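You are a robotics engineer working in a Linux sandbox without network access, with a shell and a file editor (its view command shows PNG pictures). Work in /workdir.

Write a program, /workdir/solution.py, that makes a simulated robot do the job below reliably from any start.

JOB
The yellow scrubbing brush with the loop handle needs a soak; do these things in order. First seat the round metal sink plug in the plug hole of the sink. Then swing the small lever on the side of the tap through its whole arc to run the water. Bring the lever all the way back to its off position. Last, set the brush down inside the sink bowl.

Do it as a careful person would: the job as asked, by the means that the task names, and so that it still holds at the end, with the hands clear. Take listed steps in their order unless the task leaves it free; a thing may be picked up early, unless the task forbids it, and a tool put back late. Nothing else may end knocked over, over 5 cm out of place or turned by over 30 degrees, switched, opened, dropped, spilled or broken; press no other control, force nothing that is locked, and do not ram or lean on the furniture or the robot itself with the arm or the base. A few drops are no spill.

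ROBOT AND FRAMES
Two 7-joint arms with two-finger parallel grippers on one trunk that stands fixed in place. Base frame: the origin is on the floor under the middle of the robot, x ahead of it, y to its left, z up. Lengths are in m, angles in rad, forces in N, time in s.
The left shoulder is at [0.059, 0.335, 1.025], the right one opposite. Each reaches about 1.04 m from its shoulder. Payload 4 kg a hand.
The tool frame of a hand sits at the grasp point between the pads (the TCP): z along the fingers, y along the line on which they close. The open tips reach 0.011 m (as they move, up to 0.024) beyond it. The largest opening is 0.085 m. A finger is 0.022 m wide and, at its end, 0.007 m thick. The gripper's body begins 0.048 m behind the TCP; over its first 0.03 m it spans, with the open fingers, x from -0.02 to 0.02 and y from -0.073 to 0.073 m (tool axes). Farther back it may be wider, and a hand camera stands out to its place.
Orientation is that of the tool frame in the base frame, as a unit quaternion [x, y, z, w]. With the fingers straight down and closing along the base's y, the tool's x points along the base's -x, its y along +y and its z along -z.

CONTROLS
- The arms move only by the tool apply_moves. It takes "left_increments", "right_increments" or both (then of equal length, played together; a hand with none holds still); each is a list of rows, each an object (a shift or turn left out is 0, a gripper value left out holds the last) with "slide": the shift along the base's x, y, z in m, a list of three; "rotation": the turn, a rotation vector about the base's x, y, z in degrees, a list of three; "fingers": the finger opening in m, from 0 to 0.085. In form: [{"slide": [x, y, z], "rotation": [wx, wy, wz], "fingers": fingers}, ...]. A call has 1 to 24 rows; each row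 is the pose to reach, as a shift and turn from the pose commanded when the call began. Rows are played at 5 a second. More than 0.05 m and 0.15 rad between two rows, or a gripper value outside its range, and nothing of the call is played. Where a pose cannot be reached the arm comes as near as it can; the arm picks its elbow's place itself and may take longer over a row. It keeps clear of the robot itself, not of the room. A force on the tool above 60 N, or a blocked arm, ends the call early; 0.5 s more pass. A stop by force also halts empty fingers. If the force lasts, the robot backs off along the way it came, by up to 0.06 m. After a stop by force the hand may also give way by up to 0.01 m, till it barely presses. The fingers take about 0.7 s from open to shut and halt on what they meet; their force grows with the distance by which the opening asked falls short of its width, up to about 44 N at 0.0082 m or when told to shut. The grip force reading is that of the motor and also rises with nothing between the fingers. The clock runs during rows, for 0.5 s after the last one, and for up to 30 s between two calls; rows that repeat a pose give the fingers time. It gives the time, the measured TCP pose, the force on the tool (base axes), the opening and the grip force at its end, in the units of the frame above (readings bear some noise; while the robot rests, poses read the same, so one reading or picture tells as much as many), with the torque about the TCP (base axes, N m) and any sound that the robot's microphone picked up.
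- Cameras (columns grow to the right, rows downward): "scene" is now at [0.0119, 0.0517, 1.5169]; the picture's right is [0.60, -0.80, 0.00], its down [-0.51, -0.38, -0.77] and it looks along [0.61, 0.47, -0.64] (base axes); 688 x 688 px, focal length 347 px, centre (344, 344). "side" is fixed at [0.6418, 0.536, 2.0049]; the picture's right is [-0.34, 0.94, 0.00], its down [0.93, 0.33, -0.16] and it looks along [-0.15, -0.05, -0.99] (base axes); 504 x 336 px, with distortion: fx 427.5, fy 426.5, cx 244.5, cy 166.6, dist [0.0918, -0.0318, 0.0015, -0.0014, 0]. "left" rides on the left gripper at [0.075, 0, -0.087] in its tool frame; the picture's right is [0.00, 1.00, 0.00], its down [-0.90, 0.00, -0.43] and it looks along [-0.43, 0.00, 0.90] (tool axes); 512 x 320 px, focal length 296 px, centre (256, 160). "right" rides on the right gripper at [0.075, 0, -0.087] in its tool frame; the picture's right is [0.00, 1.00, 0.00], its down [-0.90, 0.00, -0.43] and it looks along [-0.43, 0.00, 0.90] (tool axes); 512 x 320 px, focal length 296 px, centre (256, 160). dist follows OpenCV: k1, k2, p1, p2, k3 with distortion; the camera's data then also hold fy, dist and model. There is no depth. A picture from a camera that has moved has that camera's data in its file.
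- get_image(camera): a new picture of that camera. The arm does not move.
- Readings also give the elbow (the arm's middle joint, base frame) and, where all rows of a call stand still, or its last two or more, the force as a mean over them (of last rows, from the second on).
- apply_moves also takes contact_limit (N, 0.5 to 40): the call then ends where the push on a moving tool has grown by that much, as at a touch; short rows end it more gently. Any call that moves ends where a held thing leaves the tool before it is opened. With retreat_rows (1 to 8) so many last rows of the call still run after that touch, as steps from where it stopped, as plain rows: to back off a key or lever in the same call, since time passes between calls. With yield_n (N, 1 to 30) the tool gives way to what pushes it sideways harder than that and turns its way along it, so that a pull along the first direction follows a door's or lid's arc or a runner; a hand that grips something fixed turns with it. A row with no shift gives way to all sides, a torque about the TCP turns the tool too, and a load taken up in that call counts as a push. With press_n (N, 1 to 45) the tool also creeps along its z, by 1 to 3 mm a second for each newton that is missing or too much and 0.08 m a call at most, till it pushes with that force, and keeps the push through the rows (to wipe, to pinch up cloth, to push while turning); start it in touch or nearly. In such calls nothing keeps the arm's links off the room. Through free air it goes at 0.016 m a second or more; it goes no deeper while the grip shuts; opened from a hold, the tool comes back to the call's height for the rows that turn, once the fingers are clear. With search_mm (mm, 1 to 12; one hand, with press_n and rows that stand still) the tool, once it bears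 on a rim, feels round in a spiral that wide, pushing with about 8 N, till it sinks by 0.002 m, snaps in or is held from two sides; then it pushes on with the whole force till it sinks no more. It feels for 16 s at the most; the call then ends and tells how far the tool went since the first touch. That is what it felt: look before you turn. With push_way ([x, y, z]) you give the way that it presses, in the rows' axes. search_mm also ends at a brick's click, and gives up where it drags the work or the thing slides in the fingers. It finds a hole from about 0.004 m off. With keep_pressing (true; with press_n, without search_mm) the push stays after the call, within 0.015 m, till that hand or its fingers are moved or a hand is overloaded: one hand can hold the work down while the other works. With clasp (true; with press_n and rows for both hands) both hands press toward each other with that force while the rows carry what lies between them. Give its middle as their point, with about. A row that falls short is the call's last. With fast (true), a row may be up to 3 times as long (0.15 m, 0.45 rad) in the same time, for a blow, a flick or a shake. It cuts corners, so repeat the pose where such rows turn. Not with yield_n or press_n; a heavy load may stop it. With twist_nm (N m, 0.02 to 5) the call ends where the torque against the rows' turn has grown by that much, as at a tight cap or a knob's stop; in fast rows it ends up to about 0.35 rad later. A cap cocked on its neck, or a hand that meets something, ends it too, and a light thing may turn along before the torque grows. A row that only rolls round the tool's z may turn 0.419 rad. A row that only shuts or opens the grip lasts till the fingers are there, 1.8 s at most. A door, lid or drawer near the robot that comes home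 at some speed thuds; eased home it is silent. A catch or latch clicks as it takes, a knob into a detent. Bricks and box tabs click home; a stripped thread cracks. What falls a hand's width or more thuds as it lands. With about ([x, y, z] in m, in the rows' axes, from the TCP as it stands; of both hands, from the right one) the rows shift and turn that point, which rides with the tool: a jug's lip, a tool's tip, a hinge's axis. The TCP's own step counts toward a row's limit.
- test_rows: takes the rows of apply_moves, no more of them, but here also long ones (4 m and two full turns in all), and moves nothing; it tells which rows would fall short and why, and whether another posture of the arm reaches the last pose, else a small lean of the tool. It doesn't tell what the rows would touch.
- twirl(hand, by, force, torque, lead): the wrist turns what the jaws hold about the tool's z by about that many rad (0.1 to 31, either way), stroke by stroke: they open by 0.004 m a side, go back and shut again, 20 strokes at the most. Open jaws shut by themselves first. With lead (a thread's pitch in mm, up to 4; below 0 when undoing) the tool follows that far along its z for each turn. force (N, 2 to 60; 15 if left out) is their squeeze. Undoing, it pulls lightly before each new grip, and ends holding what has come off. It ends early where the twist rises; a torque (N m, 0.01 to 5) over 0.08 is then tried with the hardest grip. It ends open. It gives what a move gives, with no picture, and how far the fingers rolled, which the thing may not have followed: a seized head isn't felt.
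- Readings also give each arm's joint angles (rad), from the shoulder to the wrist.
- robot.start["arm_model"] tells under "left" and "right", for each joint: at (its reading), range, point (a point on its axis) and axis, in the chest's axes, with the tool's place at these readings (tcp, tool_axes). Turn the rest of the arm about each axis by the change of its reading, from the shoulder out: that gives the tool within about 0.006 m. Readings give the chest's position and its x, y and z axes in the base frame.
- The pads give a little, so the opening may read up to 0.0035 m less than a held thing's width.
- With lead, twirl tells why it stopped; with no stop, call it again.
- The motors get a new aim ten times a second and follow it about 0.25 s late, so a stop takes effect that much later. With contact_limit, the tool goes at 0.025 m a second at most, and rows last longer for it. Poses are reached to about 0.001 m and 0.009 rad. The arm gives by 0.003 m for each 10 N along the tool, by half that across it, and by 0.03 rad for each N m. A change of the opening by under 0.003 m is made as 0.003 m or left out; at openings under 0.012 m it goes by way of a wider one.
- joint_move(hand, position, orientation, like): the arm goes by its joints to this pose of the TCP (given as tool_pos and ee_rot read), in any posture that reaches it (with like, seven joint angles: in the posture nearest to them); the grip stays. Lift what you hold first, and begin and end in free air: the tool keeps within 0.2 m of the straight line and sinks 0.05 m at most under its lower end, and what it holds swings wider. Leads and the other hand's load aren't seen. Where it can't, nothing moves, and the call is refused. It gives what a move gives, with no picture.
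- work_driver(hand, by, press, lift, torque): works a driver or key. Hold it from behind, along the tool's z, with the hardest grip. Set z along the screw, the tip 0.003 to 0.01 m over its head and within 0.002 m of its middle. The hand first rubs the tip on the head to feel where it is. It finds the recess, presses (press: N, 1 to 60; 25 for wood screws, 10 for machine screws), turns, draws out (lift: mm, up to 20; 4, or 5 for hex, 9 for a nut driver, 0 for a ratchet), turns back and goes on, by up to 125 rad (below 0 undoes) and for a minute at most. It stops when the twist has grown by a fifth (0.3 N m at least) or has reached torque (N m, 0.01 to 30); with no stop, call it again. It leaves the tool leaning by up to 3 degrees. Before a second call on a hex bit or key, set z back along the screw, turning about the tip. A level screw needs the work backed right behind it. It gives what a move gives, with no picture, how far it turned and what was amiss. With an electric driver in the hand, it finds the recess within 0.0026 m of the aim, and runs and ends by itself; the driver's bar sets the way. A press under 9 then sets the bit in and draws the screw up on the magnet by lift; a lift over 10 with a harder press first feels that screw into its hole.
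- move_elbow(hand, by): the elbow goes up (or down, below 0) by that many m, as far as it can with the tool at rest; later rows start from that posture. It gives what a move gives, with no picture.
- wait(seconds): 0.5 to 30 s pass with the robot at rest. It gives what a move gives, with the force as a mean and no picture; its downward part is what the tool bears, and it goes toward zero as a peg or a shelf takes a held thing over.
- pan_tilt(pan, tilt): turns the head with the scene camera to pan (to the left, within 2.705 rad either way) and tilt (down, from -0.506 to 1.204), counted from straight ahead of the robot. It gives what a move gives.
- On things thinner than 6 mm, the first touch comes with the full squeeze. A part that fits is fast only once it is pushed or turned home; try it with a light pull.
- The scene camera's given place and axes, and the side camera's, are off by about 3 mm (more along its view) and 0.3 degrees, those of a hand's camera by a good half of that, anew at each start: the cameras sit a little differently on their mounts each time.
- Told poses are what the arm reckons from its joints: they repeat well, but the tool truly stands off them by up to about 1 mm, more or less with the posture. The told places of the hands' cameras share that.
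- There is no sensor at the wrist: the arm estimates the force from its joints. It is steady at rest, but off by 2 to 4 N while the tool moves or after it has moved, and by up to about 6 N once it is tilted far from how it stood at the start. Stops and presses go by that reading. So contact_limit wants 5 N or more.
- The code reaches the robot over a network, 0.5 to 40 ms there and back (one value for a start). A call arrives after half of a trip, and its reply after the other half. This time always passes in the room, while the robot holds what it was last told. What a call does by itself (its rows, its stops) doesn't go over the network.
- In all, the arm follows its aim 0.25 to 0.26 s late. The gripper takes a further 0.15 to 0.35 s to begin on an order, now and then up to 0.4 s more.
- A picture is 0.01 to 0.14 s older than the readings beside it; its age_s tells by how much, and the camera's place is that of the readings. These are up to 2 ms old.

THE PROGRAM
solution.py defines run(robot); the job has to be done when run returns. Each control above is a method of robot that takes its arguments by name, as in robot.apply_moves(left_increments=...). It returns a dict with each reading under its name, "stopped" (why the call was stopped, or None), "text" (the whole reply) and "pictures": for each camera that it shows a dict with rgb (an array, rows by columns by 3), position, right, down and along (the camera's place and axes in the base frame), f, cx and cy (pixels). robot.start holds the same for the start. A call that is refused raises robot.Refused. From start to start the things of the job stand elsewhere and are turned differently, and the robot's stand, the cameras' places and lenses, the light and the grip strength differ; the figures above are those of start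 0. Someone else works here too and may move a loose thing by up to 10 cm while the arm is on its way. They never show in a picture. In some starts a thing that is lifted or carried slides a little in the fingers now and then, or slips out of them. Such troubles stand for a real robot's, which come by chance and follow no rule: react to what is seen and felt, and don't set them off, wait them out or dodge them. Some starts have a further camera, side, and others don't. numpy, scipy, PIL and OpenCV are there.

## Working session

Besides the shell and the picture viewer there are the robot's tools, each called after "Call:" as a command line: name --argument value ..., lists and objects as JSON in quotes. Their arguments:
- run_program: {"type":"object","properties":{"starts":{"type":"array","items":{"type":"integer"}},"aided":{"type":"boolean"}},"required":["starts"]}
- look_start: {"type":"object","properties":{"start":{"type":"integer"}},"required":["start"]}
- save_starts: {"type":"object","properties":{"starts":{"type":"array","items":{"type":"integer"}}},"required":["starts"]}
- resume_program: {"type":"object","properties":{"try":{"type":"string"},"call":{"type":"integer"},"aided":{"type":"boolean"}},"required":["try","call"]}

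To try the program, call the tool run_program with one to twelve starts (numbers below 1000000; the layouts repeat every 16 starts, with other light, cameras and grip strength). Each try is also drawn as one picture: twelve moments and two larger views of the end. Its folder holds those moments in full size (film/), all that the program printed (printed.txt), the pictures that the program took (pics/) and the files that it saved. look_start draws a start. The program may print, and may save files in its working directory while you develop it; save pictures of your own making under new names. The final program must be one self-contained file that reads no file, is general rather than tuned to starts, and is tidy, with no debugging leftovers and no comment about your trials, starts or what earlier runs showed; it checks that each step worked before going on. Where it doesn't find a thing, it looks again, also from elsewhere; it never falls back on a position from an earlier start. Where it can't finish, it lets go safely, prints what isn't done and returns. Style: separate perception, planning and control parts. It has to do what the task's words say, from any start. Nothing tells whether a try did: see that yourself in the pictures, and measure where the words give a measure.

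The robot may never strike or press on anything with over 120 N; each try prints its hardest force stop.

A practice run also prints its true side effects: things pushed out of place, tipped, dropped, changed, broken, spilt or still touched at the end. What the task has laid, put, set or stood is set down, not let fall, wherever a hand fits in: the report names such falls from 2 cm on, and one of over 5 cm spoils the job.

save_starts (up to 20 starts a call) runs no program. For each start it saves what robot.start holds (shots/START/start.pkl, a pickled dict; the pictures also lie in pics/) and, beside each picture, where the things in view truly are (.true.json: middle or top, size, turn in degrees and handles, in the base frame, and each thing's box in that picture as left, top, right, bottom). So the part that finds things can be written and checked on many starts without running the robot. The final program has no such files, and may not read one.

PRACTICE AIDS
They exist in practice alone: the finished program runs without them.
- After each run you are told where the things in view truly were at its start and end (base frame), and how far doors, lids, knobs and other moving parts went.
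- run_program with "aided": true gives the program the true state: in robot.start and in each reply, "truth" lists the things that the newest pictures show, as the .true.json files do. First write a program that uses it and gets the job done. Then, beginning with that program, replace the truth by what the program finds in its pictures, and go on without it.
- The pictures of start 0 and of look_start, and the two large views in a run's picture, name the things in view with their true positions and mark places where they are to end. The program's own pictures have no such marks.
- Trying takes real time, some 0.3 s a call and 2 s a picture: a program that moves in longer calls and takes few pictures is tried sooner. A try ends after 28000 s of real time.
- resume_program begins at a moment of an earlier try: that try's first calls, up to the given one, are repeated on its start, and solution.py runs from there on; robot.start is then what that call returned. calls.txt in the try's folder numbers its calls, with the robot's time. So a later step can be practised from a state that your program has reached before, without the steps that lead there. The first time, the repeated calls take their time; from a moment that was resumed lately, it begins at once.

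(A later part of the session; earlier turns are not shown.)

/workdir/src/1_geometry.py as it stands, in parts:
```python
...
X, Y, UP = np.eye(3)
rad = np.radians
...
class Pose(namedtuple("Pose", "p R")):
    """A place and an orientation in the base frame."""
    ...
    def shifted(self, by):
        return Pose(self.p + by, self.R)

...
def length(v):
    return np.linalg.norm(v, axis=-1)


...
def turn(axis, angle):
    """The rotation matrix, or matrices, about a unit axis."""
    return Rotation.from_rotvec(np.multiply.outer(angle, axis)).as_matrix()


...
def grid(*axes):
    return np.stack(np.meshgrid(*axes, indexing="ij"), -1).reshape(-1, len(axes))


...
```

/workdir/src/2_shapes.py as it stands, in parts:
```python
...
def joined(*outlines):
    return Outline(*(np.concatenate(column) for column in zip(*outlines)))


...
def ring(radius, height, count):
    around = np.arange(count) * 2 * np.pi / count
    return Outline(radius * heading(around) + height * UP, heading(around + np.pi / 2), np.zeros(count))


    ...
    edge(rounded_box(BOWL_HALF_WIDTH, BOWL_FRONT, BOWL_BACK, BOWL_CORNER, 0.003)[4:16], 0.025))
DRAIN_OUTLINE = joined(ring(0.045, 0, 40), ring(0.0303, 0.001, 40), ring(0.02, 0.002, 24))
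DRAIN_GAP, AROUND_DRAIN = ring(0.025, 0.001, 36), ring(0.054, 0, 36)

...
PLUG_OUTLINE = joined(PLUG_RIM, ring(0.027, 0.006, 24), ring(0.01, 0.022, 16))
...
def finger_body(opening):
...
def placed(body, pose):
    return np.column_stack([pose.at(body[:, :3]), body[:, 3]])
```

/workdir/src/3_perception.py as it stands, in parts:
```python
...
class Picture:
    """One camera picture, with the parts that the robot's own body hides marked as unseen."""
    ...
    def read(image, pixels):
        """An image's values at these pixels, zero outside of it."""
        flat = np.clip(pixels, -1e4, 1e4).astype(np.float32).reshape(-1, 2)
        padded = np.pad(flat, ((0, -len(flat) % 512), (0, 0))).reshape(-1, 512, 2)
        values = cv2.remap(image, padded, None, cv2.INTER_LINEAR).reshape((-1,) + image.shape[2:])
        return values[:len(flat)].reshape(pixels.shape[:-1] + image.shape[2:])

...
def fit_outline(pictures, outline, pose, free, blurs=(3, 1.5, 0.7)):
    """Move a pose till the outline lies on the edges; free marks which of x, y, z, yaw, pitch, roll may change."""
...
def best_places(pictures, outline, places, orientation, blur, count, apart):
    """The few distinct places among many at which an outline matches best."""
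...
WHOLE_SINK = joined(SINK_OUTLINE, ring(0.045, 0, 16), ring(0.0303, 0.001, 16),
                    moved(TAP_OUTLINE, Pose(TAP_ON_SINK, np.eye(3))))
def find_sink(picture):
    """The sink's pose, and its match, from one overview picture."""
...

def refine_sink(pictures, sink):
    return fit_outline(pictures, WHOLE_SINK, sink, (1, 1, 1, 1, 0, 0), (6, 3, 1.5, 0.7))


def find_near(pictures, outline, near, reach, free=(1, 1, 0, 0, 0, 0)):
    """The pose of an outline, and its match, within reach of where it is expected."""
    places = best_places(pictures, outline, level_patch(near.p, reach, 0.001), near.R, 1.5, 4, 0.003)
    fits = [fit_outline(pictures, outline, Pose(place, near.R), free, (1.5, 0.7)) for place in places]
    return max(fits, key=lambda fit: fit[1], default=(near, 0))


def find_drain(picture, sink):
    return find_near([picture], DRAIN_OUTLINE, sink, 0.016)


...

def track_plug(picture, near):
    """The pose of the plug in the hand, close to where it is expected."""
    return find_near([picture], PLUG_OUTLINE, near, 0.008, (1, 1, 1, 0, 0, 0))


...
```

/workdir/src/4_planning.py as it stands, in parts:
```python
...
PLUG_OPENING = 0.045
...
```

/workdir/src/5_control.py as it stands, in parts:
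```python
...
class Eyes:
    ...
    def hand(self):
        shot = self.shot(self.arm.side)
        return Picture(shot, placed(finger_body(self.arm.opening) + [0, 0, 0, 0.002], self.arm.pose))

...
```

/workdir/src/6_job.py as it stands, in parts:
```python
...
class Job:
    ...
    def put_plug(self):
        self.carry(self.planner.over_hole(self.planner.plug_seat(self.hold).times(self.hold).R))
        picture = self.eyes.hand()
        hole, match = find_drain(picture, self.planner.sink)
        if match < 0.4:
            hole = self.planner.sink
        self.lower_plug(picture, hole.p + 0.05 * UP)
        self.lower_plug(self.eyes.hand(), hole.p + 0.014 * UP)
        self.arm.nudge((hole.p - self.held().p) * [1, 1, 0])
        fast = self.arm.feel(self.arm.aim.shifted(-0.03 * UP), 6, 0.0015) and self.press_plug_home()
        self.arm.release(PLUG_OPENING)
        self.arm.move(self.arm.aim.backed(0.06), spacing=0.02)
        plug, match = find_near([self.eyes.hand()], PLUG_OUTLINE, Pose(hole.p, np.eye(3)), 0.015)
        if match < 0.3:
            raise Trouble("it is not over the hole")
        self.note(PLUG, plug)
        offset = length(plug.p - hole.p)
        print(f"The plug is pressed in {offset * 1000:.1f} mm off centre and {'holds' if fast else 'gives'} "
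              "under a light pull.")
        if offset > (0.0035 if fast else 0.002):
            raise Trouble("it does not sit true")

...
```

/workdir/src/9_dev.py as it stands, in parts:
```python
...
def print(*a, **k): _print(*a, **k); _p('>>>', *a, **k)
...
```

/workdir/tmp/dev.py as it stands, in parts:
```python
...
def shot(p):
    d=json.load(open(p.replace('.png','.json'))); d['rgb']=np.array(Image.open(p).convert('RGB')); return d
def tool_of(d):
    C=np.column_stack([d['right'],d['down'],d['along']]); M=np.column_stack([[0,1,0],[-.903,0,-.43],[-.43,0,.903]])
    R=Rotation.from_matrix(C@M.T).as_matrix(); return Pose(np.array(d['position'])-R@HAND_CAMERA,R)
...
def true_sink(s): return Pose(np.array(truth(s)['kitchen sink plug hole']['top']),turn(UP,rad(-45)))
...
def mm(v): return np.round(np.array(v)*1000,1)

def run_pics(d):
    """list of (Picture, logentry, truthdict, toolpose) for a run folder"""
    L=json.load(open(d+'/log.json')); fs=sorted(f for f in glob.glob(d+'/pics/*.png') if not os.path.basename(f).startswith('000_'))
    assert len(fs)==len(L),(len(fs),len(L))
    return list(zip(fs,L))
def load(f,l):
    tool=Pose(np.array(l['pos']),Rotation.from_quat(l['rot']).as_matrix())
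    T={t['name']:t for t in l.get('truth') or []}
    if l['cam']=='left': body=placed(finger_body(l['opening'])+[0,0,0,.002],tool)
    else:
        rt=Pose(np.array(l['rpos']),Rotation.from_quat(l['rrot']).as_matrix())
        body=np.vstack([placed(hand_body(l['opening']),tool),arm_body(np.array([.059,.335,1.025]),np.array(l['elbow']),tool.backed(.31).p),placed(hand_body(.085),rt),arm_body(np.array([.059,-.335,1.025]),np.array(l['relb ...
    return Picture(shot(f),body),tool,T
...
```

Call:
run_program --starts '[201]' --aided true

```text
start 201: the program ran to its end; ended at 150 s after 96 calls; force stops 0; side effects: none; picture: runs/019_start201/film.png
truly, at the start (base frame, m): plug middle [0.55, 0.379, 0.923], turned -8.0 degrees; kitchen sink plug hole top [0.398, 0.766, 0.74], turned -45.0 degrees; tap lever middle [0.585, 0.869, 0.982], turned to -0.0 degrees (shut 0.0, open 40.0); scrubbing brush middle [0.562, 0.189, 0.952], turned 135.0 degrees; sink bowl inside top [0.377, 0.745, 0.74], turned -45.0 degrees; tap spout middle [0.51, 0.84, 1.182], turned to 20.0 degrees (shut 0.0, open 60.0); sponge middle [0.637, 0.267, 0.926]
truly, at the end (base frame, m): plug middle [0.398, 0.767, 0.754], turned 33.0 degrees; kitchen sink plug hole top [0.398, 0.766, 0.74], turned -45.0 degrees; tap lever middle [0.585, 0.869, 0.982], turned to -0.0 degrees (shut 0.0, open 40.0); scrubbing brush middle [0.384, 0.641, 0.782], turned 150.0 degrees; sink bowl inside top [0.377, 0.745, 0.74], turned -45.0 degrees; pump valve middle [0.364, -0.673, 0.99], turned to -0.0 degrees (shut 0.0, open 90.0); tap spout middle [0.51, 0.84, 1.182], turned to 20.0 degrees (shut 0.0, open 60.0)
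truly, parts that move: tap lever turns from 0 (shut) to 40 (open) degrees: -0 at the start, -0 to 40 on the way, -0 at the end; tap spout turns from 0 (shut) to 60 (open) degrees: 20 at the start, 20 to 20 on the way, 20 at the end; top drawer slides from 0 (shut) to 475 (open) mm: 0 at the start, 0 to 0 on the way, 0 at the end; right kitchen window bolt slides from 0 (shut) to 26 (open) mm: -0 at the start, -0 to -0 on the way, -0 at the end; left kitchen window bolt slides from 0 (shut) to 26 (open) mm: -0 at the start, -0 to -0 on the way, -0 at the end; right sink cupboard door turns from 0 (shut) to 94 (open) degrees: 0 at the start, 0 to 0 on the way, 0 at the end; pump valve turns from 0 (shut) to 90 (open) degrees: -0 at the start, -0 to -0 on the way, -0 at the end
The plug is pressed in 0.4 mm off centre and holds under a light pull.
The lever is against its stop at 40 degrees.
The lever is against its stop at 1 degrees.
The brush rests in the bowl.
The job is done.
```

```bash
cd /workdir && grep -n "= \(find_sink\|refine_sink\|find_drain\|track_plug\|find_plugs\)\|>>>" runs/019_start201/dev.txt | cut -c1-200; cat > tmp/t31.py <<'E'
exec(open('/workdir/tmp/dev.py').read())
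S=true_sink(201)
L=run_pics('runs/019_start201')
d='runs/018_start201'
ov,_,_=load(d+'/pics/005_scene.png',L[0][1])
rough,m0=find_sink(ov); print(mm(rough.p-S.p),m0)
def hp(f,o):
    dd=shot(f); return Picture(dd,placed(finger_body(o)+[0,0,0,.002],tool_of(dd)))
for dd in (d,'runs/019_start201'):
    fs=sorted(f for f in glob.glob(dd+'/pics/*_left.png') if '000_' not in f)
    for f in fs[:9]:
        j=shot(f); print(os.path.basename(f),{k:v for k,v in j.items() if k not in('rgb','right','down')})
    sink,m=refine_sink([hp(f,.085) for f in fs[:2]],rough); print('sink',mm(sink.p-S.p),m)
E
python3 tmp/t31.py; head -c 1500 runs/018_start201/printed.txt
```

```text
4:    = find_sink [0.4001, 0.7781, 0.7271] ypr[-44.9, 0.0, 0.0] m=0.71 ERR [2.1, 12.1, -12.9] yaw -45.0 tilt None (1.5s)
10:    = refine_sink [0.3954, 0.7628, 0.7405] ypr[-44.9, 0.0, 0.0] m=0.86 ERR [-2.6, -3.2, 0.5] yaw -45.0 tilt None (0.2s)
11:    find_plugs others [0.33, 0.32, 0.3, 0.28]    = find_plugs [0.5443, 0.3819, 0.9105] ypr[0.0, 0.0, 0.0] m=0.55 ERR [-5.7, 2.9, 1.0] yaw -8.0 tilt 0 (0.8s)
15:    = find_drain [0.3954, 0.7628, 0.7405] ypr[-44.9, 0.0, 0.0] m=0.00 ERR [-2.6, -3.2, 0.5] yaw -45.0 tilt None (0.0s)
16:    find_plugs others [0.38, 0.32, 0.32, 0.32]    = find_plugs [0.547, 0.3784, 0.9105] ypr[0.0, 0.0, 0.0] m=0.74 ERR [-3.0, -0.6, 1.0] yaw -8.0 tilt 0 (0.3s)
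19:    = find_drain [0.3954, 0.7628, 0.7405] ypr[-44.9, 0.0, 0.0] m=0.00 ERR [-2.6, -3.2, 0.5] yaw -45.0 tilt None (0.0s)
20:    find_plugs others [0.78, 0.78, 0.25, 0.2]    = find_plugs [0.5484, 0.3782, 0.9105] ypr[0.0, 0.0, 0.0] m=0.78 ERR [-1.6, -0.8, 1.0] yaw -8.0 tilt 0 (0.3s)
28:    = find_drain [0.3964, 0.7648, 0.7405] ypr[-44.9, 0.0, 0.0] m=0.97 ERR [-1.6, -1.2, 0.5] yaw -45.0 tilt None (0.1s)
29:    = track_plug [0.4066, 0.7641, 0.8497] ypr[39.6, -0.3, -0.1] m=0.73 ERR [-1.4, -0.9, 0.2] yaw 32.0 tilt 0 (0.1s)
32:    = track_plug [0.3962, 0.7652, 0.7923] ypr[39.6, -0.3, -0.1] m=0.69 ERR [-1.8, -0.8, 1.8] yaw 32.0 tilt 0 (0.1s)
45:>>> The plug is pressed in 0.4 mm off centre and holds under a light pull.
69:>>> The lever is against its stop at 40 degrees.
90:>>> The lever is against its stop at 1 degrees.
111:>>> The brush rests in the bowl.
112:>>> The job is done.
[  2.1  12.1 -12.9] 0.7069086767464561
009_left.png {'position': [0.143, 0.6841, 1.2114], 'along': [0.6401, 0.1161, -0.7595], 'f': 296.0, 'cx': 256.0, 'cy': 160.0, 'age_s': 0.091}
012_left.png {'position': [0.2924, 0.5473, 1.1515], 'along': [0.5882, 0.2765, -0.7599], 'f': 296.0, 'cx': 256.0, 'cy': 160.0, 'age_s': 0.078}
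016_left.png {'position': [0.4105, 0.461, 1.1222], 'along': [0.5634, -0.3178, -0.7626], 'f': 296.0, 'cx': 256.0, 'cy': 160.0, 'age_s': 0.069}
019_left.png {'position': [0.4513, 0.4329, 1.0613], 'along': [0.5631, -0.3179, -0.7628], 'f': 296.0, 'cx': 256.0, 'cy': 160.0, 'age_s': 0.066}
024_left.png {'position': [0.464, 0.4267, 1.0081], 'along': [0.5634, -0.3181, -0.7626], 'f': 296.0, 'cx': 256.0, 'cy': 160.0, 'age_s': 0.067}
030_left.png {'position': [0.3091, 0.7535, 0.9474], 'along': [0.6396, 0.1043, -0.7616], 'f': 296.0, 'cx': 256.0, 'cy': 160.0, 'age_s': 0.069}
033_left.png {'position': [0.3011, 0.7509, 0.8842], 'along': [0.6397, 0.1044, -0.7615], 'f': 296.0, 'cx': 256.0, 'cy': 160.0, 'age_s': 0.086}
048_left.png {'position': [0.2862, 0.748, 0.8955], 'along': [0.6398, 0.1043, -0.7615], 'f': 296.0, 'cx': 256.0, 'cy': 160.0, 'age_s': 0.092}
052_left.png {'position': [0.2513, 0.7221, 0.9522], 'along': [0.6218, 0.1859, -0.7608], 'f': 296.0, 'cx': 256.0, 'cy': 160.0, 'age_s': 0.093}
sink [-2.6 -3.2  0.5] 0.8660540407550942
009_left.png {'position': [0.1433, 0.6839, 1.212], 'along': [0.6372, 0.114, -0.7622], 'f': 296.0, 'cx': 256.0, 'cy': 160.0, 'age_s': 0.078}
012_left.png {'position': [0.2924, 0.5475, 1.1521], 'along': [0.5878, 0.2751, -0.7608], 'f': 296.0, 'cx': 256.0, 'cy': 160.0, 'age_s': 0.082}
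016_left.png {'position': [0.4069, 0.4593, 1.1264], 'along': [0.5634, -0.3182, -0.7625], 'f': 296.0, 'cx': 256.0, 'cy': 160.0, 'age_s': 0.076}
019_left.png {'position': [0.4476, 0.4345, 1.0653], 'along': [0.5635, -0.3183, -0.7624], 'f': 296.0, 'cx': 256.0, 'cy': 160.0, 'age_s': 0.08}
024_left.png {'position': [0.4614, 0.4276, 1.0122], 'along': [0.5634, -0.3185, -0.7623], 'f': 296.0, 'cx': 256.0, 'cy': 160.0, 'age_s': 0.081}
030_left.png {'position': [0.3085, 0.7482, 0.9518], 'along': [0.6392, 0.1145, -0.7605], 'f': 296.0, 'cx': 256.0, 'cy': 160.0, 'age_s': 0.089}
033_left.png {'position': [0.2983, 0.7492, 0.8933], 'along': [0.6394, 0.1148, -0.7603], 'f': 296.0, 'cx': 256.0, 'cy': 160.0, 'age_s': 0.09}
050_left.png {'position': [0.2823, 0.7462, 0.8941], 'along': [0.6399, 0.1154, -0.7598], 'f': 296.0, 'cx': 256.0, 'cy': 160.0, 'age_s': 0.093}
054_left.png {'position': [0.5135, 0.5954, 1.2072], 'along': [0.0579, 0.6723, -0.738], 'f': 296.0, 'cx': 256.0, 'cy': 160.0, 'age_s': 0.094}
sink [-1.4  0.8 -3.5] 0.7997851123484924
The plug is pressed in 4.5 mm off centre and holds under a light pull.
Trying the plug again; over the bowl, it does not sit true.
The plug is pressed in 3.8 mm off centre and holds under a light pull.
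Trying the plug again; over the bowl, it does not sit true.
The plug is pressed in 4.7 mm off centre and holds under a light pull.
Trying the plug again; over the bowl, it does not sit true.
The plug is pressed in 4.2 mm off centre and holds under a light pull.
Trying the plug again; over the bowl, it does not sit true.
The plug is pressed in 3.9 mm off centre and holds under a light pull.
Trying the plug again; over the bowl, it does not sit true.
The plug is pressed in 3.6 mm off centre and holds under a light pull.
Trying the plug again; over the bowl, it does not sit true.
The plug is pressed in 3.6 mm off centre and holds under a light pull.
Trying the plug again; over the bowl, it does not sit true.
The plug is pressed in 3.8 mm off centre and holds under a light pull.
Trying the plug again; over the bowl, it does not sit true.
The plug is pressed in 4.1 mm off centre and holds under a light pull.
Trying the plug again; over the bowl, it does not sit true.
The plug is pressed in 4.0 mm off centre and holds under a light pull.
Trying the plug again; over the bowl, it does not sit true.
Not done: seat the plug, run the water and shut it off, set the brush in the bowl (the plug could not be brought to its place).
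```

```bash
cd /workdir && cat > tmp/t32.py <<'E'
exec(open('/workdir/tmp/dev.py').read())
from multiprocessing import Pool
def hp(f,o):
    dd=shot(f); return Picture(dd,placed(finger_body(o)+[0,0,0,.002],tool_of(dd)))
def job(d):
    s=int(d.split('start')[1]); S=true_sink(s)
    fs=sorted(f for f in glob.glob(d+'/pics/*_left.png') if '000_' not in f)
    P=[hp(f,.085) for f in fs[:2]]
    rng=np.random.default_rng(s); out=[]; t=time.process_time()
    for k in range(12):
        r=Pose(S.p+np.array([.003,.006,-.009])+rng.normal(0,[.004,.004,.006]),turn(UP,rad(-45+rng.normal(0,.4))))
        sk,m=refine_sink(P,r); out.append((m,*mm(sk.p-S.p)))
    out=np.array(out); b=out[out[:,0].argmax()]
    bad=out[length(out[:,1:]-b[1:])>1.5]
    return d,np.round(b,2),len(bad),np.round(bad[:2],2).tolist(),round((time.process_time()-t)/12,2)
ds=sorted(d for d in glob.glob('runs/01[46789]_start*'))
with Pool(os.cpu_count()) as p:
    for r in p.map(job,ds): print(*r)
E
nproc; python3 tmp/t32.py
```

```text
2
runs/014_start112 [ 0.86 -0.1  -2.6   0.7 ] 0 [] 0.14
runs/014_start113 [ 0.87 -0.1  -2.   -1.6 ] 0 [] 0.15
runs/014_start114 [ 0.89 -1.5  -3.6   1.4 ] 0 [] 0.14
runs/014_start115 [ 0.91 -4.    1.4  -1.2 ] 0 [] 0.14
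runs/014_start116 [ 0.87  1.6  -2.7  -1.4 ] 0 [] 0.15
runs/014_start117 [ 0.89 -0.5  -1.4   2.  ] 0 [] 0.14
runs/014_start118 [ 0.88 -0.2  -2.5   0.3 ] 0 [] 0.15
runs/014_start119 [ 0.88 -3.3  -2.    2.6 ] 0 [] 0.15
runs/016_start113 [ 0.87 -0.2  -1.9  -1.4 ] 0 [] 0.16
runs/016_start114 [ 0.88 -1.6  -3.5   1.3 ] 0 [] 0.15
runs/016_start115 [ 0.89 -4.    1.6  -0.9 ] 0 [] 0.15
runs/016_start116 [ 0.87  1.3  -2.9  -1.5 ] 0 [] 0.15
runs/017_start115 [ 0.9 -3.5  1.7 -1.2] 0 [] 0.15
runs/017_start116 [ 0.88  1.3  -2.7  -1.4 ] 0 [] 0.16
runs/017_start119 [ 0.88 -3.8  -2.3   2.4 ] 0 [] 0.16
runs/017_start9 [ 0.85 -4.   -3.   -0.2 ] 0 [] 0.16
runs/018_start200 [ 0.89 -4.4  -2.3   2.6 ] 0 [] 0.15
runs/018_start201 [ 0.87 -2.9  -3.4   0.6 ] 2 [[0.81, -1.3, 0.8, -3.5], [0.81, -1.1, 0.9, -3.6]] 0.14
runs/018_start202 [ 0.88 -1.5  -3.    3.4 ] 0 [] 0.14
runs/018_start203 [ 0.88 -2.7   1.5   0.6 ] 0 [] 0.14
runs/018_start204 [ 0.87 -3.   -2.3   1.1 ] 0 [] 0.16
runs/018_start205 [ 0.89  1.   -0.6  -0.5 ] 0 [] 0.14
runs/018_start206 [0.88 0.5  0.9  1.5 ] 0 [] 0.14
runs/018_start207 [ 0.87 -1.8   0.6  -0.3 ] 0 [] 0.15
runs/019_start201 [ 0.86 -2.9  -3.4   0.6 ] 4 [[0.8, -1.3, 1.0, -3.6], [0.8, -1.3, 0.8, -3.5]] 0.14
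```

```bash
cd /workdir && cat > tmp/t33.py <<'E'
exec(open('/workdir/tmp/dev.py').read())
from multiprocessing import Pool
import re
def hp(f,o):
    dd=shot(f); return Picture(dd,placed(finger_body(o)+[0,0,0,.002],tool_of(dd)))
FLANGE=ring(.045,0,48)
def job(d):
    s=int(d.split('start')[1]); S=true_sink(s)
    fs=sorted(f for f in glob.glob(d+'/pics/*_left.png') if '000_' not in f)
    sink,_=refine_sink([hp(f,.085) for f in fs[:2]],S)
    # over-hole picture = first with tool within 1.5cm of the hole axis and 0.13..0.16 high
    T=[tool_of(shot(f)).p-S.p for f in fs]
    i=next((k for k,t in enumerate(T) if length(t[:2])<.02 and .125<t[2]<.17 and k+2<len(T) and T[k+1][2]<.09 and T[k+2][2]<.1 and length(T[k+2][:2])<.03),None)
    if i is None: return d,'-'
    A,B=hp(fs[i],.02),hp(fs[i+2],PLUG_OPENING); out=[]
    for dz in (0,-.004,.004):
        sk=sink.shifted(dz*UP)
        h0,m0=find_drain(A,sk); h1,m1=find_near([A],DRAIN_OUTLINE,sk,.016,(1,1,1,0,0,0))
        p0,_=find_near([B],PLUG_OUTLINE,Pose(h0.p,np.eye(3)),.015)
        p1,_=find_near([B],PLUG_OUTLINE,Pose(h1.p,np.eye(3)),.015)
        fl,mf=find_near([B],FLANGE,h1,.005,(1,1,1,0,0,0))
        p2,mp=find_near([B],PLUG_OUTLINE,Pose(fl.p,np.eye(3)),.015)
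        out.append(f"| fix {mm(h0.p-S.p)} free {mm(h1.p-S.p)} off {mm(length(p0.p-h0.p))} {mm(length(p1.p-h1.p))} {mm(length(p2.p-fl.p))} fl {mm(fl.p-h1.p)} {mf:.2f}" if dz==0 else f"| {mm(length(h1.p-H))} {mm(length(p0.p-h0.p))} {mm(length(p1.p-h1.p))} {mm(length(p2.p-fl.p))}")
        if dz==0: H=h1.p
    return d[5:],' '.join(out)
ds=sorted(d for d in glob.glob('runs/01[046789]_start*'))
with Pool(2) as p:
    for r in p.map(job,ds): print(*r)
E
python3 tmp/t33.py
```

```text
runs/010_start13 -
010_start14 | fix [-3.4  2.  -0.7] free [-3.6  1.9 -0.1] off 1.5 1.5 1.4 fl [-0.9 -0.1  0.8] 1.16 | 0.4 3.3 1.5 1.3 | 0.1 2.5 1.5 1.2
010_start15 | fix [ 1.2 -2.6 -2.5] free [ 1.7 -2.5 -4. ] off 1.2 1.9 1.2 fl [-1.4 -0.2  2.8] 1.12 | 0.2 2.8 1.9 1.2 | 0.2 3.2 1.9 1.1
014_start112 | fix [ 1.  -0.5  0.9] free [ 2.4 -0.4 -2.4] off 0.4 1.5 0.4 fl [-2.8 -0.3  5.1] 1.09 | 0.0 1.8 1.5 0.4 | 0.1 3.2 1.5 0.4
014_start113 | fix [ 1.3 -1.4 -1.8] free [ 1.  -1.3 -0.9] off 1.9 1.2 1.1 fl [-0.9 -0.2  1.3] 1.14 | 0.1 3.5 1.3 1.0 | 0.0 1.6 1.3 1.1
014_start114 | fix [-1.  -2.2  1.5] free [-0.9 -2.2  1. ] off 1.0 0.7 0.8 fl [-1.4 -0.6  1.9] 1.12 | 0.2 1.7 0.7 0.9 | 0.3 3.9 0.9 0.8
014_start115 | fix [-3.6  2.8 -1.3] free [-3.1  3.1 -3. ] off 1.8 3.0 1.5 fl [-1.6 -1.   3.4] 1.17 | 0.2 3.7 3.0 1.4 | 0.8 2.2 2.5 1.5
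014_start116 | fix [ 2.4 -0.4 -1.5] free [ 2.6 -0.4 -1.9] off 1.6 1.8 1.9 fl [-1.7 -0.7  1.9] 1.14 | 0.8 2.8 2.2 1.9 | 0.9 3.0 2.2 1.9
014_start117 | fix [-0.6  0.2  2.1] free [-0.6  0.2  2. ] off 0.5 0.4 0.6 fl [-1.2 -0.4  1.7] 1.10 | 0.2 2.0 0.5 0.6 | 0.3 3.7 0.6 0.6
014_start118 | fix [ 0.9 -0.8  0.3] free [ 2.4 -0.5 -3.3] off 1.2 2.3 0.8 fl [-2.6 -0.6  5.2] 1.13 | 0.2 2.5 2.3 0.9 | 0.3 1.6 2.3 0.9
014_start119 | fix [-4.5 -0.5  2.7] free [-2.6 -0.1 -2. ] off 2.0 0.8 1.0 fl [-3.  -2.   4.4] 1.08 | 0.0 0.9 0.7 1.1 | 0.3 3.3 0.8 1.1
016_start113 | fix [ 1.1 -1.2 -1.3] free [ 1.  -1.3 -1. ] off 1.3 1.1 0.8 fl [-1.  -0.2  1.7] 1.13 | 0.6 3.4 1.6 0.8 | 0.4 2.0 1.5 0.8
016_start114 | fix [-0.9 -2.3  1.2] free [-1.1 -2.3  1.6] off 0.4 0.3 0.3 fl [-0.9 -0.1  1.4] 1.14 | 0.3 2.4 0.2 0.3 | 0.0 2.6 0.1 0.4
016_start115 | fix [-3.7  2.7 -0.9] free [-3.7  2.8 -1.1] off 0.5 0.4 0.6 fl [-1.2 -0.8  1.5] 1.17 | 0.3 2.1 0.4 0.7 | 0.3 2.2 0.6 0.6
016_start116 | fix [ 1.8 -1.1 -1.5] free [ 3.1 -1.  -4.7] off 1.6 2.8 1.4 fl [-2.3 -0.1  5.2] 1.13 | 0.3 3.2 2.9 1.4 | 0.5 2.8 3.0 1.4
017_start115 | fix [-3.6  3.  -1.3] free [-2.8  3.1 -4. ] off 2.0 3.2 1.9 fl [-2.3 -0.8  4.5] 1.17 | 0.9 3.3 3.3 1.9 | 0.9 1.4 3.3 1.9
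017_start116 | fix [ 1.9 -1.  -1.5] free [ 3.4 -0.7 -5.1] off 1.9 3.1 0.9 fl [-2.6 -0.6  5.6] 1.13 | 0.1 3.3 3.0 1.0 | 0.2 2.1 3.0 0.9
runs/017_start119 -
017_start9 | fix [-2.4 -0.3 -0.3] free [-3.4 -0.5  2.1] off 1.5 0.5 0.3 fl [-0.7 -0.2  0.6] 1.14 | 0.2 2.7 0.5 0.2 | 0.1 1.2 0.6 0.2
runs/018_start200 -
018_start201 | fix [-2.  -1.5  0.6] free [-0.4 -1.5 -3.8] off 1.7 4.3 1.0 fl [-2.4 -0.2  6. ] 1.10 | 0.1 4.4 4.5 0.9 | 0.1 1.4 4.4 0.9
runs/018_start202 -
runs/018_start203 -
018_start204 | fix [-3.2  0.5  1.2] free [-1.9  0.7 -1.7] off 0.8 2.3 0.3 fl [-2.1 -0.7  4.5] 1.16 | 0.8 3.0 2.8 0.2 | 0.3 1.5 2.3 0.3
018_start205 | fix [ 2.   0.3 -0.3] free [ 2.3  0.4 -1.3] off 1.0 0.5 1.1 fl [-1.5 -0.4  2.9] 1.15 | 0.1 1.6 0.5 1.1 | 0.3 2.4 0.6 1.1
018_start206 | fix [1.3 1.2 1.5] free [ 2.7  1.8 -3.5] off 0.6 3.4 0.6 fl [-2.3 -1.   6.1] 1.18 | 0.3 2.7 3.4 0.7 | 0.4 2.5 3.3 0.6
018_start207 | fix [-1.5  1.8 -0.4] free [ 0.4  1.7 -5.2] off 0.6 2.6 0.3 fl [-3.1 -1.   6.6] 1.12 | 0.1 2.5 2.6 0.3 | 0.1 2.7 2.6 0.3
019_start201 | fix [-1.6 -1.2  0.6] free [ 0.1 -1.3 -4.3] off 0.3 2.9 0.9 fl [-3.1 -0.7  6.5] 1.11 | 0.1 2.7 2.9 0.8 | 0.1 3.0 3.0 0.9
```

```bash
cd /workdir && python3 - <<'E'
import re
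p='src/3_perception.py'; s=open(p).read()
s=s.replace('''def refine_sink(pictures, sink):
    return fit_outline(pictures, WHOLE_SINK, sink, (1, 1, 1, 1, 0, 0), (6, 3, 1.5, 0.7))
''','''def refine_sink(pictures, rough):
    """The sink's edges run close together and can pass for each other, so the places all round are tried too."""
    free, side = (1, 1, 1, 1, 0, 0), np.linspace(-0.009, 0.009, 13)
    near, _ = fit_outline(pictures, WHOLE_SINK, rough, free, (6, 3, 1.5))
    places = best_places(pictures, WHOLE_SINK, near.p + grid(side, side, side), near.R, 1.5, 5, 0.004)
    fits = [fit_outline(pictures, WHOLE_SINK, Pose(place, near.R), free, (1.5, 0.7)) for place in places]
    return max(fits, key=lambda fit: fit[1], default=(near, 0))
''')
s=s.replace('''def track_plug(picture, near):''','''def find_seated_plug(picture, hole):
    """The plug's pose at the hole, its match, and how far it is off the middle of the flange that shows around it."""
    flange, _ = find_near([picture], FLANGE_OUTLINE, hole, 0.005, (1, 1, 1, 0, 0, 0))
    plug, match = find_near([picture], PLUG_OUTLINE, Pose(flange.p, np.eye(3)), 0.015)
    offset = plug.p - flange.p
    return Pose(hole.p + offset, plug.R), match, length(offset)


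def track_plug(picture, near):''')
open(p,'w').write(s)
p='src/2_shapes.py'; s=open(p).read()
s=s.replace('''DRAIN_OUTLINE = joined(ring(0.045, 0, 40), ring(0.0303, 0.001, 40), ring(0.02, 0.002, 24))
''','''FLANGE_OUTLINE = ring(0.045, 0, 40)
DRAIN_OUTLINE = joined(FLANGE_OUTLINE, ring(0.0303, 0.001, 40), ring(0.02, 0.002, 24))
''')
open(p,'w').write(s)
p='src/6_job.py'; s=open(p).read()
s=s.replace('''        plug, match = find_near([self.eyes.hand()], PLUG_OUTLINE, Pose(hole.p, np.eye(3)), 0.015)
''','''        plug, match, offset = find_seated_plug(self.eyes.hand(), hole)
''').replace('''        offset = length(plug.p - hole.p)
''','')
open(p,'w').write(s)
E
python3 tmp/t32.py; cat src/4_planning.py
```

```text
runs/014_start112 [ 0.86 -0.   -2.5   0.8 ] 0 [] 0.69
runs/014_start113 [ 0.87 -0.   -1.9  -1.7 ] 0 [] 0.68
runs/014_start114 [ 0.89 -1.5  -3.6   1.4 ] 0 [] 0.66
runs/014_start115 [ 0.91 -3.9   1.3  -1.3 ] 0 [] 0.65
runs/014_start116 [ 0.87  1.5  -2.6  -1.5 ] 0 [] 0.66
runs/014_start117 [ 0.89 -0.7  -1.3   2.1 ] 0 [] 0.63
runs/014_start118 [ 0.88 -0.2  -2.6   0.3 ] 0 [] 0.67
runs/014_start119 [ 0.88 -3.4  -2.1   2.6 ] 0 [] 0.66
runs/016_start113 [ 0.87 -0.3  -1.9  -1.4 ] 0 [] 0.67
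runs/016_start114 [ 0.88 -1.6  -3.5   1.3 ] 0 [] 0.65
runs/016_start115 [ 0.89 -4.    1.6  -1.  ] 0 [] 0.66
runs/016_start116 [ 0.87  1.3  -2.9  -1.4 ] 0 [] 0.66
runs/017_start115 [ 0.9 -3.6  1.7 -1.3] 0 [] 0.66
runs/017_start116 [ 0.88  1.3  -2.8  -1.4 ] 0 [] 0.67
runs/017_start119 [ 0.88 -3.8  -2.3   2.4 ] 0 [] 0.67
runs/017_start9 [ 0.85 -4.   -2.9  -0.1 ] 0 [] 0.73
runs/018_start200 [ 0.89 -4.3  -2.3   2.6 ] 0 [] 0.67
runs/018_start201 [ 0.87 -2.8  -3.2   0.5 ] 0 [] 0.64
runs/018_start202 [ 0.88 -1.5  -3.1   3.5 ] 0 [] 0.67
runs/018_start203 [ 0.88 -2.7   1.4   0.6 ] 0 [] 0.69
runs/018_start204 [ 0.87 -3.1  -2.3   1.1 ] 0 [] 0.72
runs/018_start205 [ 0.89  1.1  -0.6  -0.5 ] 0 [] 0.67
runs/018_start206 [0.88 0.6  0.9  1.4 ] 0 [] 0.65
runs/018_start207 [ 0.87 -1.8   0.5  -0.4 ] 0 [] 0.68
runs/019_start201 [ 0.86 -2.9  -3.4   0.6 ] 0 [] 0.68
# ======================================================================================
# Planning
# ======================================================================================

STRAIGHT_DOWN = axes_from(-UP, -X)
ROW_SHIFT, LOADED_ROW_SHIFT, ROW_TURN = 0.045, 0.03, 0.12
GOOD_GAP = 0.03
CARRY_HEIGHT = 0.05
FAR_LOOK, NEAR_LOOK = 0.125, 0.055
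PLUG_OPENING = 0.045
NOTHING = np.zeros((0, 4))

# The tool's pose in the frame of the thing, and the opening with which the fingers arrive.
Grasp = namedtuple("Grasp", "hold opening")


class OutOfReach(Trouble):
    """No pose or route was found for the arm."""


def pointing_down(yaw, tilt):
    """Fingers down, the camera on the side opposite to yaw, the fingers leaning towards yaw."""
    return turn(UP, yaw) @ turn(Y, -tilt) @ STRAIGHT_DOWN


def yaw_and_lean(orientation):
    """Split a tool orientation into a turn about the vertical and a lean that follows it."""
    axis = np.cross(-UP, orientation[:, 2])
    lean = unit(axis) * np.arctan2(length(axis), -orientation[2, 2])
    yaw = bearing(-(Rotation.from_rotvec(-lean).as_matrix() @ orientation)[:, 0])
    return yaw, turn(UP, -yaw) @ lean


def straight(start, goal, spacing=ROW_SHIFT):
    """Rows along a line, turning the short way."""
    shift, swing = goal.p - start.p, rotation_vector(goal.R @ start.R.T)
    count = int(max(1, np.ceil(length(shift) / spacing), np.ceil(length(swing) / ROW_TURN)))
    return [Pose(start.p + shift * share, Rotation.from_rotvec(swing * share).as_matrix() @ start.R)
            for share in np.arange(1, count + 1) / count]


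def working_body(opening):
    """The hand at work: its fingertips are meant to come close to things."""
    body = hand_body(opening)
    body[:, 3] -= np.interp(body[:, 2], [-0.06, 0.01], [0, 0.028])
    return body


def looking(tool, distance):
    """Backed off from a pose so that its place lies in the middle of the hand camera's picture."""
    aside = (distance - HAND_CAMERA[2]) * np.tan(HAND_CAMERA_SLANT) - HAND_CAMERA[0]
    return Pose(tool.at([aside, 0, -distance]), tool.R)


def grasp_poses(tool):
    return [tool, tool.backed(NEAR_LOOK), looking(tool, FAR_LOOK), tool.shifted(CARRY_HEIGHT * UP)]


def lever_pose(tap, angle, orientation):
    return Pose(tap.at(turn(X, angle) @ LEVER_GRIP), orientation)


def lever_arc(tap, start, end, orientation):
    count = int(np.clip(abs(end - start) / rad(1.2), 1, 24))
    return [lever_pose(tap, angle, orientation) for angle in np.linspace(start, end, count + 1)[1:]]


def lever_angle(tap, point):
    _, y, z = tap.local(point)
    return np.arctan2(-y, z)


class Planner:
    """Chooses grasps, places and routes that the arm can reach and that keep it off the kitchen."""

    def __init__(self, shoulder):
        self.shoulder = shoulder
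        self.sink = self.tap = None
        self.spout = NOTHING
        self.things = {}

    def set_sink(self, sink, tap, spout_angle):
        self.sink, self.tap = sink, tap
        axis = polyline(np.vstack([[0, 0, -0.05], SPOUT_AXIS]), 0.02)[0]
        self.spout = placed(np.column_stack([axis, np.full(len(axis), 0.016)]),
                            Pose(tap.p, tap.R @ turn(UP, spout_angle)))

    def note_lever(self):
        """Keep clear of the lever from now on."""
        self.things["lever"] = placed(LEVER_BODY, self.tap)

    def posture(self, pose):
        """With the elbow up: its place, the wrist's, the last joint's angle, and the ease (below 0 near a limit)."""
        wrist = pose.backed(WRIST_TO_TCP).p
        span, out = length(wrist - self.shoulder), unit(wrist - self.shoulder)
        above = unit(UP - out * out[2])
        along = min(UPPER_ARM, (UPPER_ARM ** 2 - FOREARM ** 2 + span ** 2) / (2 * span))
        elbow = self.shoulder + along * out + np.sqrt(UPPER_ARM ** 2 - along ** 2) * above
        forearm, (_, y, z) = unit(wrist - elbow), pose.R.T
        hinge = unit(np.cross(forearm, z))
        bend = np.arccos(np.clip(forearm @ z, -1, 1))
        twist = np.arccos(np.clip(np.cross(above, out) @ hinge, -1, 1))
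        roll = np.arctan2(np.cross(hinge, y) @ z, hinge @ y) % (2 * np.pi) - np.pi
        ease = min((0.71 - span) * 10, (span - 0.28) * 10, 1.9 - bend, 2 * (bend - 0.25), 2.3 - twist, 2.85 - abs(roll))
        return elbow, wrist, roll, ease

    def wrist_turn(self, start, goal):
        return abs(self.posture(goal)[2] - self.posture(start)[2])

    def gap(self, spheres):
        """The least distance from these spheres to the worktop, the bowl, the wall, the tap and the known things."""
        local = self.sink.local(spheres[:, :3])
        beside = np.maximum(bowl_margin(local), WORKTOP_FRONT - local[:, 1])
        over = local[:, 2] - BOWL_DEPTH - 0.003
        worktop = np.where((beside > 0) & (over > 0), np.hypot(beside, over), np.maximum(beside, over))
        fixed = np.minimum(np.minimum(worktop, local[:, 2]), WALL - local[:, 1])
        others = np.vstack([self.spout, *self.things.values()])
        loose = (length(spheres[:, None, :3] - others[:, :3]) - others[:, 3]).min(1)
        return (np.minimum(fixed, loose) - spheres[:, 3]).min()

    def rate(self, poses, body):
        """The gap and the ease at each of some poses of the tool."""
        ratings = []
        for pose in poses:
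            elbow, wrist, _, ease = self.posture(pose)
            ratings.append((self.gap(np.vstack([placed(body, pose), arm_body(self.shoulder, elbow, wrist)])), ease))
        return np.transpose(ratings)

    def merit(self, poses, body):
        """Up to 2 for poses with room to spare and far from the arm's limits; below 0 for impossible ones."""
        gap, ease = self.rate(poses, body).min(1)
        if gap < 0.004 or ease < 0:
            return min(gap - 0.004, ease)
        return min(gap / 0.045, 1) + min(ease / 0.45, 1)

    def sweep(self, start, goal, loaded):
        """Rows along a line, turning the way that keeps the last joint off its stop and a load level."""
        (yaw0, lean0), (yaw1, lean1) = yaw_and_lean(start.R), yaw_and_lean(goal.R)
        around = (bearing(goal.p - self.shoulder) - bearing(start.p - self.shoulder) + np.pi) % (2 * np.pi) - np.pi
        expected = around - (self.posture(goal)[2] - self.posture(start)[2])
        swing = expected + (yaw1 - yaw0 - expected + np.pi) % (2 * np.pi) - np.pi
        with_lean, after_lean = (swing, 0) if loaded else (0, swing)
        lean1 = turn(UP, after_lean) @ lean1
        count = int(max(1, np.ceil(length(goal.p - start.p) / (LOADED_ROW_SHIFT if loaded else ROW_SHIFT)),
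                        np.ceil((abs(swing) + length(lean1 - lean0)) / ROW_TURN)))
        rows = []
        for share in np.arange(1, count + 1) / count:
            lean = Rotation.from_rotvec(lean0 + (lean1 - lean0) * share).as_matrix()
            orientation = turn(UP, yaw0 + with_lean * share) @ lean @ turn(UP, after_lean * share) @ STRAIGHT_DOWN
            rows.append(Pose(start.p + (goal.p - start.p) * share, orientation))
        return rows

    def detours(self, start, goal):
        """Lists of stops between two poses: none, then ever higher up and farther from the wall."""
        yield []
        top = max(start.p[2], goal.p[2])
        for rise, pull in sorted(itertools.product((0, 0.04, 0.09, 0.15, 0.22), (0, 0.05, 0.11, 0.18)), key=sum):
            first, last = (pose.shifted((top + rise - pose.p[2]) * UP) for pose in (start, goal))
            back = -pull * self.sink.R[:, 1]
            yield [first.shifted(back), last.shifted(back)]
            if pull:
                yield [first, last.shifted(back)]
                yield [first.shifted(back), last]
        worktop = self.sink.p[2] + BOWL_DEPTH
        for height, radius in itertools.product((0.07, 0.12, 0.18), (0.36, 0.28)):
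            ends = [pose.shifted(max(0, worktop + height - pose.p[2]) * UP) for pose in (start, goal)]
            drawn_in = [Pose(self.shoulder + radius * heading(bearing(pose.p - self.shoulder)) + 0.44 * UP, pose.R)
                        .backed(-WRIST_TO_TCP) for pose in ends]
            yield ends[:1] + drawn_in + ends[1:]

    def route(self, start, goal, body, loaded):
        """Rows from one pose to another by the first way that is clear, else by the least tight one."""
        end_gaps, end_eases = self.rate([start, goal], body)
        ease_wanted = min(0.05, *end_eases) - 0.05
        least_lack, fallback = np.inf, None
        for detour in self.detours(start, goal):
            stops = [start] + detour + [goal]
            rows = [row for a, b in zip(stops, stops[1:]) if length(a.p - b.p) + np.abs(a.R - b.R).max() > 1e-6
                    for row in self.sweep(a, b, loaded)] or [goal]
            gaps, eases = self.rate(rows, body)
            from_ends = np.array([[length((row.p - end.p)[:2]) for end in (start, goal)] for row in rows])
            gaps_wanted = np.minimum((end_gaps + 0.25 * from_ends).min(1), GOOD_GAP) - 0.004
            lack = max(0, (gaps_wanted - gaps).max()) + max(0, ease_wanted - eases.min()) / 10
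            if lack == 0:
                return rows
            if lack < least_lack and gaps.min() > min(0.004, *end_gaps) - 0.004 and eases.min() > ease_wanted - 0.15:
                least_lack, fallback = lack, rows
        if fallback is None:
            raise OutOfReach("there is no clear route")
        return fallback

    def best(self, options, poses_of, body, what):
        """The option of most merit among pairs of a cost and an option."""
        top, choice = 0, None
        for cost, option in sorted(options, key=lambda pair: pair[0]):
            if 12 - cost <= top:
                break
            merit = self.merit(poses_of(option), body)
            if merit > 0 and 10 + merit - cost > top:
                top, choice = 10 + merit - cost, option
        if choice is None:
            raise OutOfReach(f"the hand cannot reach {what}")
        return choice

    def view(self, target, start):
        """A pose, with the wrist turned little from the start, from which the hand's camera looks down on a point."""
        options = []
        for yaw, tilt, extra in grid(rad(np.arange(0, 360, 15)), rad(np.arange(-30, 46, 15)), (0, 0.06)):
            pose = looking(Pose(target, pointing_down(yaw, tilt)), 0.22 + extra)
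            options.append((self.wrist_turn(start, pose) / 2 + abs(tilt) + 3 * extra, pose))
        return self.best(options, lambda pose: [pose], hand_body(0.085), "a place to look from")

    def plug_grasp(self, plug, start):
        """By the knob, leaning about the line on which the fingers close."""
        wanted = bearing(plug.p - self.shoulder) - rad(35)
        options = []
        for swing, tilt in grid(rad(np.arange(-180, 180, 10)), rad([15, 22, 30, -8, -15, -22])):
            tool = Pose(plug.at(KNOB), pointing_down(wanted + swing, tilt)).backed(0.0155)
            options.append((abs(swing) / 3 + 2 * abs(tilt - rad(15)) + self.wrist_turn(start, tool) / 20, tool))
        tool = self.best(options, grasp_poses, working_body(PLUG_OPENING), "the plug")
        return Grasp(plug.inverse().times(tool), PLUG_OPENING)

    def brush_grasp(self, brush, start):
        """By the handle's bar; a brush on its side by the upper edge of its plate and bristles."""
        standing = brush.R[2, 2] > 0.7
        upper = np.sign(brush.R[2, 1])
        point, inward = (BRUSH_GRIP, -UP) if standing else (np.array([0, 0.02 * upper, 0.0185]), -upper * Y)
        options = []
        for pitch, roll, nose in grid(rad(np.arange(-40, 41, 8)), rad(np.arange(-32, 33, 8)), (1, -1)):
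            orientation = turn(X, roll) @ turn(Y if standing else UP, pitch) @ axes_from(inward, nose * X)
            tool = brush.times(Pose(point, orientation).backed(0.006 if standing else 0.012))
            slant = 0.6 * abs(pitch) + (1.3 if standing else 2.5) * abs(roll)
            options.append((slant + self.wrist_turn(start, tool) / 20, tool))
        opening = 0.06 if standing else 0.07
        tool = self.best(options, grasp_poses, working_body(opening), "the brush")
        return Grasp(brush.inverse().times(tool), opening)

    def plug_seat(self, hold):
        """The plug's pose in the hole, turned so that the arm keeps away from the spout and the rim."""
        hand_yaw, _ = yaw_and_lean(hold.R)
        wanted = bearing(self.sink.R[:, 1]) - rad(25) - hand_yaw
        options = [(abs(swing) / 2, Pose(self.sink.p, turn(UP, wanted + swing)))
                   for swing in rad(np.arange(-180, 180, 10))]

        def poses_of(seat):
            tool = seat.times(hold)
            return [tool, tool.backed(0.07), self.over_hole(tool.R)]

        return self.best(options, poses_of, working_body(PLUG_OPENING), "the plug hole")

    def over_hole(self, orientation):
        """The pose from which the camera sees the hole past a plug in the hand."""
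        return Pose(self.sink.p - orientation @ [0.044, 0, 0.14], orientation)

    def brush_place(self, hold, start):
        """The brush's pose on the bowl's floor, clear of the plug and the walls, with room for the hand."""
        roll = BRUSH_ROLLS[np.argmin(np.abs(BRUSH_ROLLS - row_of(start.times(hold.inverse()))[5]))]
        options = []
        across, along = np.arange(-0.15, 0.151, 0.0375), np.arange(-0.13, 0.08, 0.035)
        for x, y, yaw in grid(across, along, rad(np.arange(0, 360, 15))):
            brush = resting_brush(np.array([*self.sink.at([x, y, 0]), yaw + bearing(self.sink.R[:, 0]), 0, roll]))
            local = self.sink.local(brush.at(BRUSH_CORNERS))
            spine = self.sink.local(brush.at(BRUSH_BODY[:, :3]))
            free = min(bowl_margin(local).min(), length(spine[:, :2]).min() - 0.018 - PLUG_RADIUS)
            if free > 0.018:
                options.append((max(0, 0.045 - free) * 25 + self.wrist_turn(start, brush.times(hold)) / 6, brush))

        def poses_of(brush):
            tool = brush.times(hold)
            return [tool, tool.backed(0.08), tool.shifted(0.12 * UP)]

        return self.best(options, poses_of, working_body(0.06), "a free place in the bowl")

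    def lever_fork(self):
        """The orientation in which the parted fingers straddle the lever from its free side, camera on top."""
        mid_arc = self.tap.R @ turn(X, rad(20)) @ UP
        options = []
        for swing, dip in itertools.product(rad(np.arange(22, 63, 4)), rad(np.arange(12, 41, 4))):
            z = self.tap.R @ [-np.cos(swing) * np.cos(dip), np.sin(swing) * np.cos(dip), -np.sin(dip)]
            options.append((2 * abs(swing - rad(38)) + 2 * abs(dip - rad(24)), axes_from(z, mid_arc)))

        def poses_of(orientation):
            poses = [lever_pose(self.tap, angle, orientation) for angle in rad([-6, 20, 45])]
            return poses + [pose.backed(0.08) for pose in poses]

        return self.best(options, poses_of, working_body(0.045), "the lever")

    def lane(self, tool, thing):
        """On the worktop far from the bowl: a first stop along the free strip near the front edge, else None."""
        x, y, _ = self.sink.local(thing.p)
        far = abs(x) - BOWL_HALF_WIDTH - 0.2
        if far < 0.03:
            return None
        inward = np.clip(y, WORKTOP_FRONT + 0.1, WORKTOP_FRONT + 0.155) - y
        return tool.shifted(self.sink.R @ [-np.sign(x) * min(far, 0.2), inward, 0])
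```

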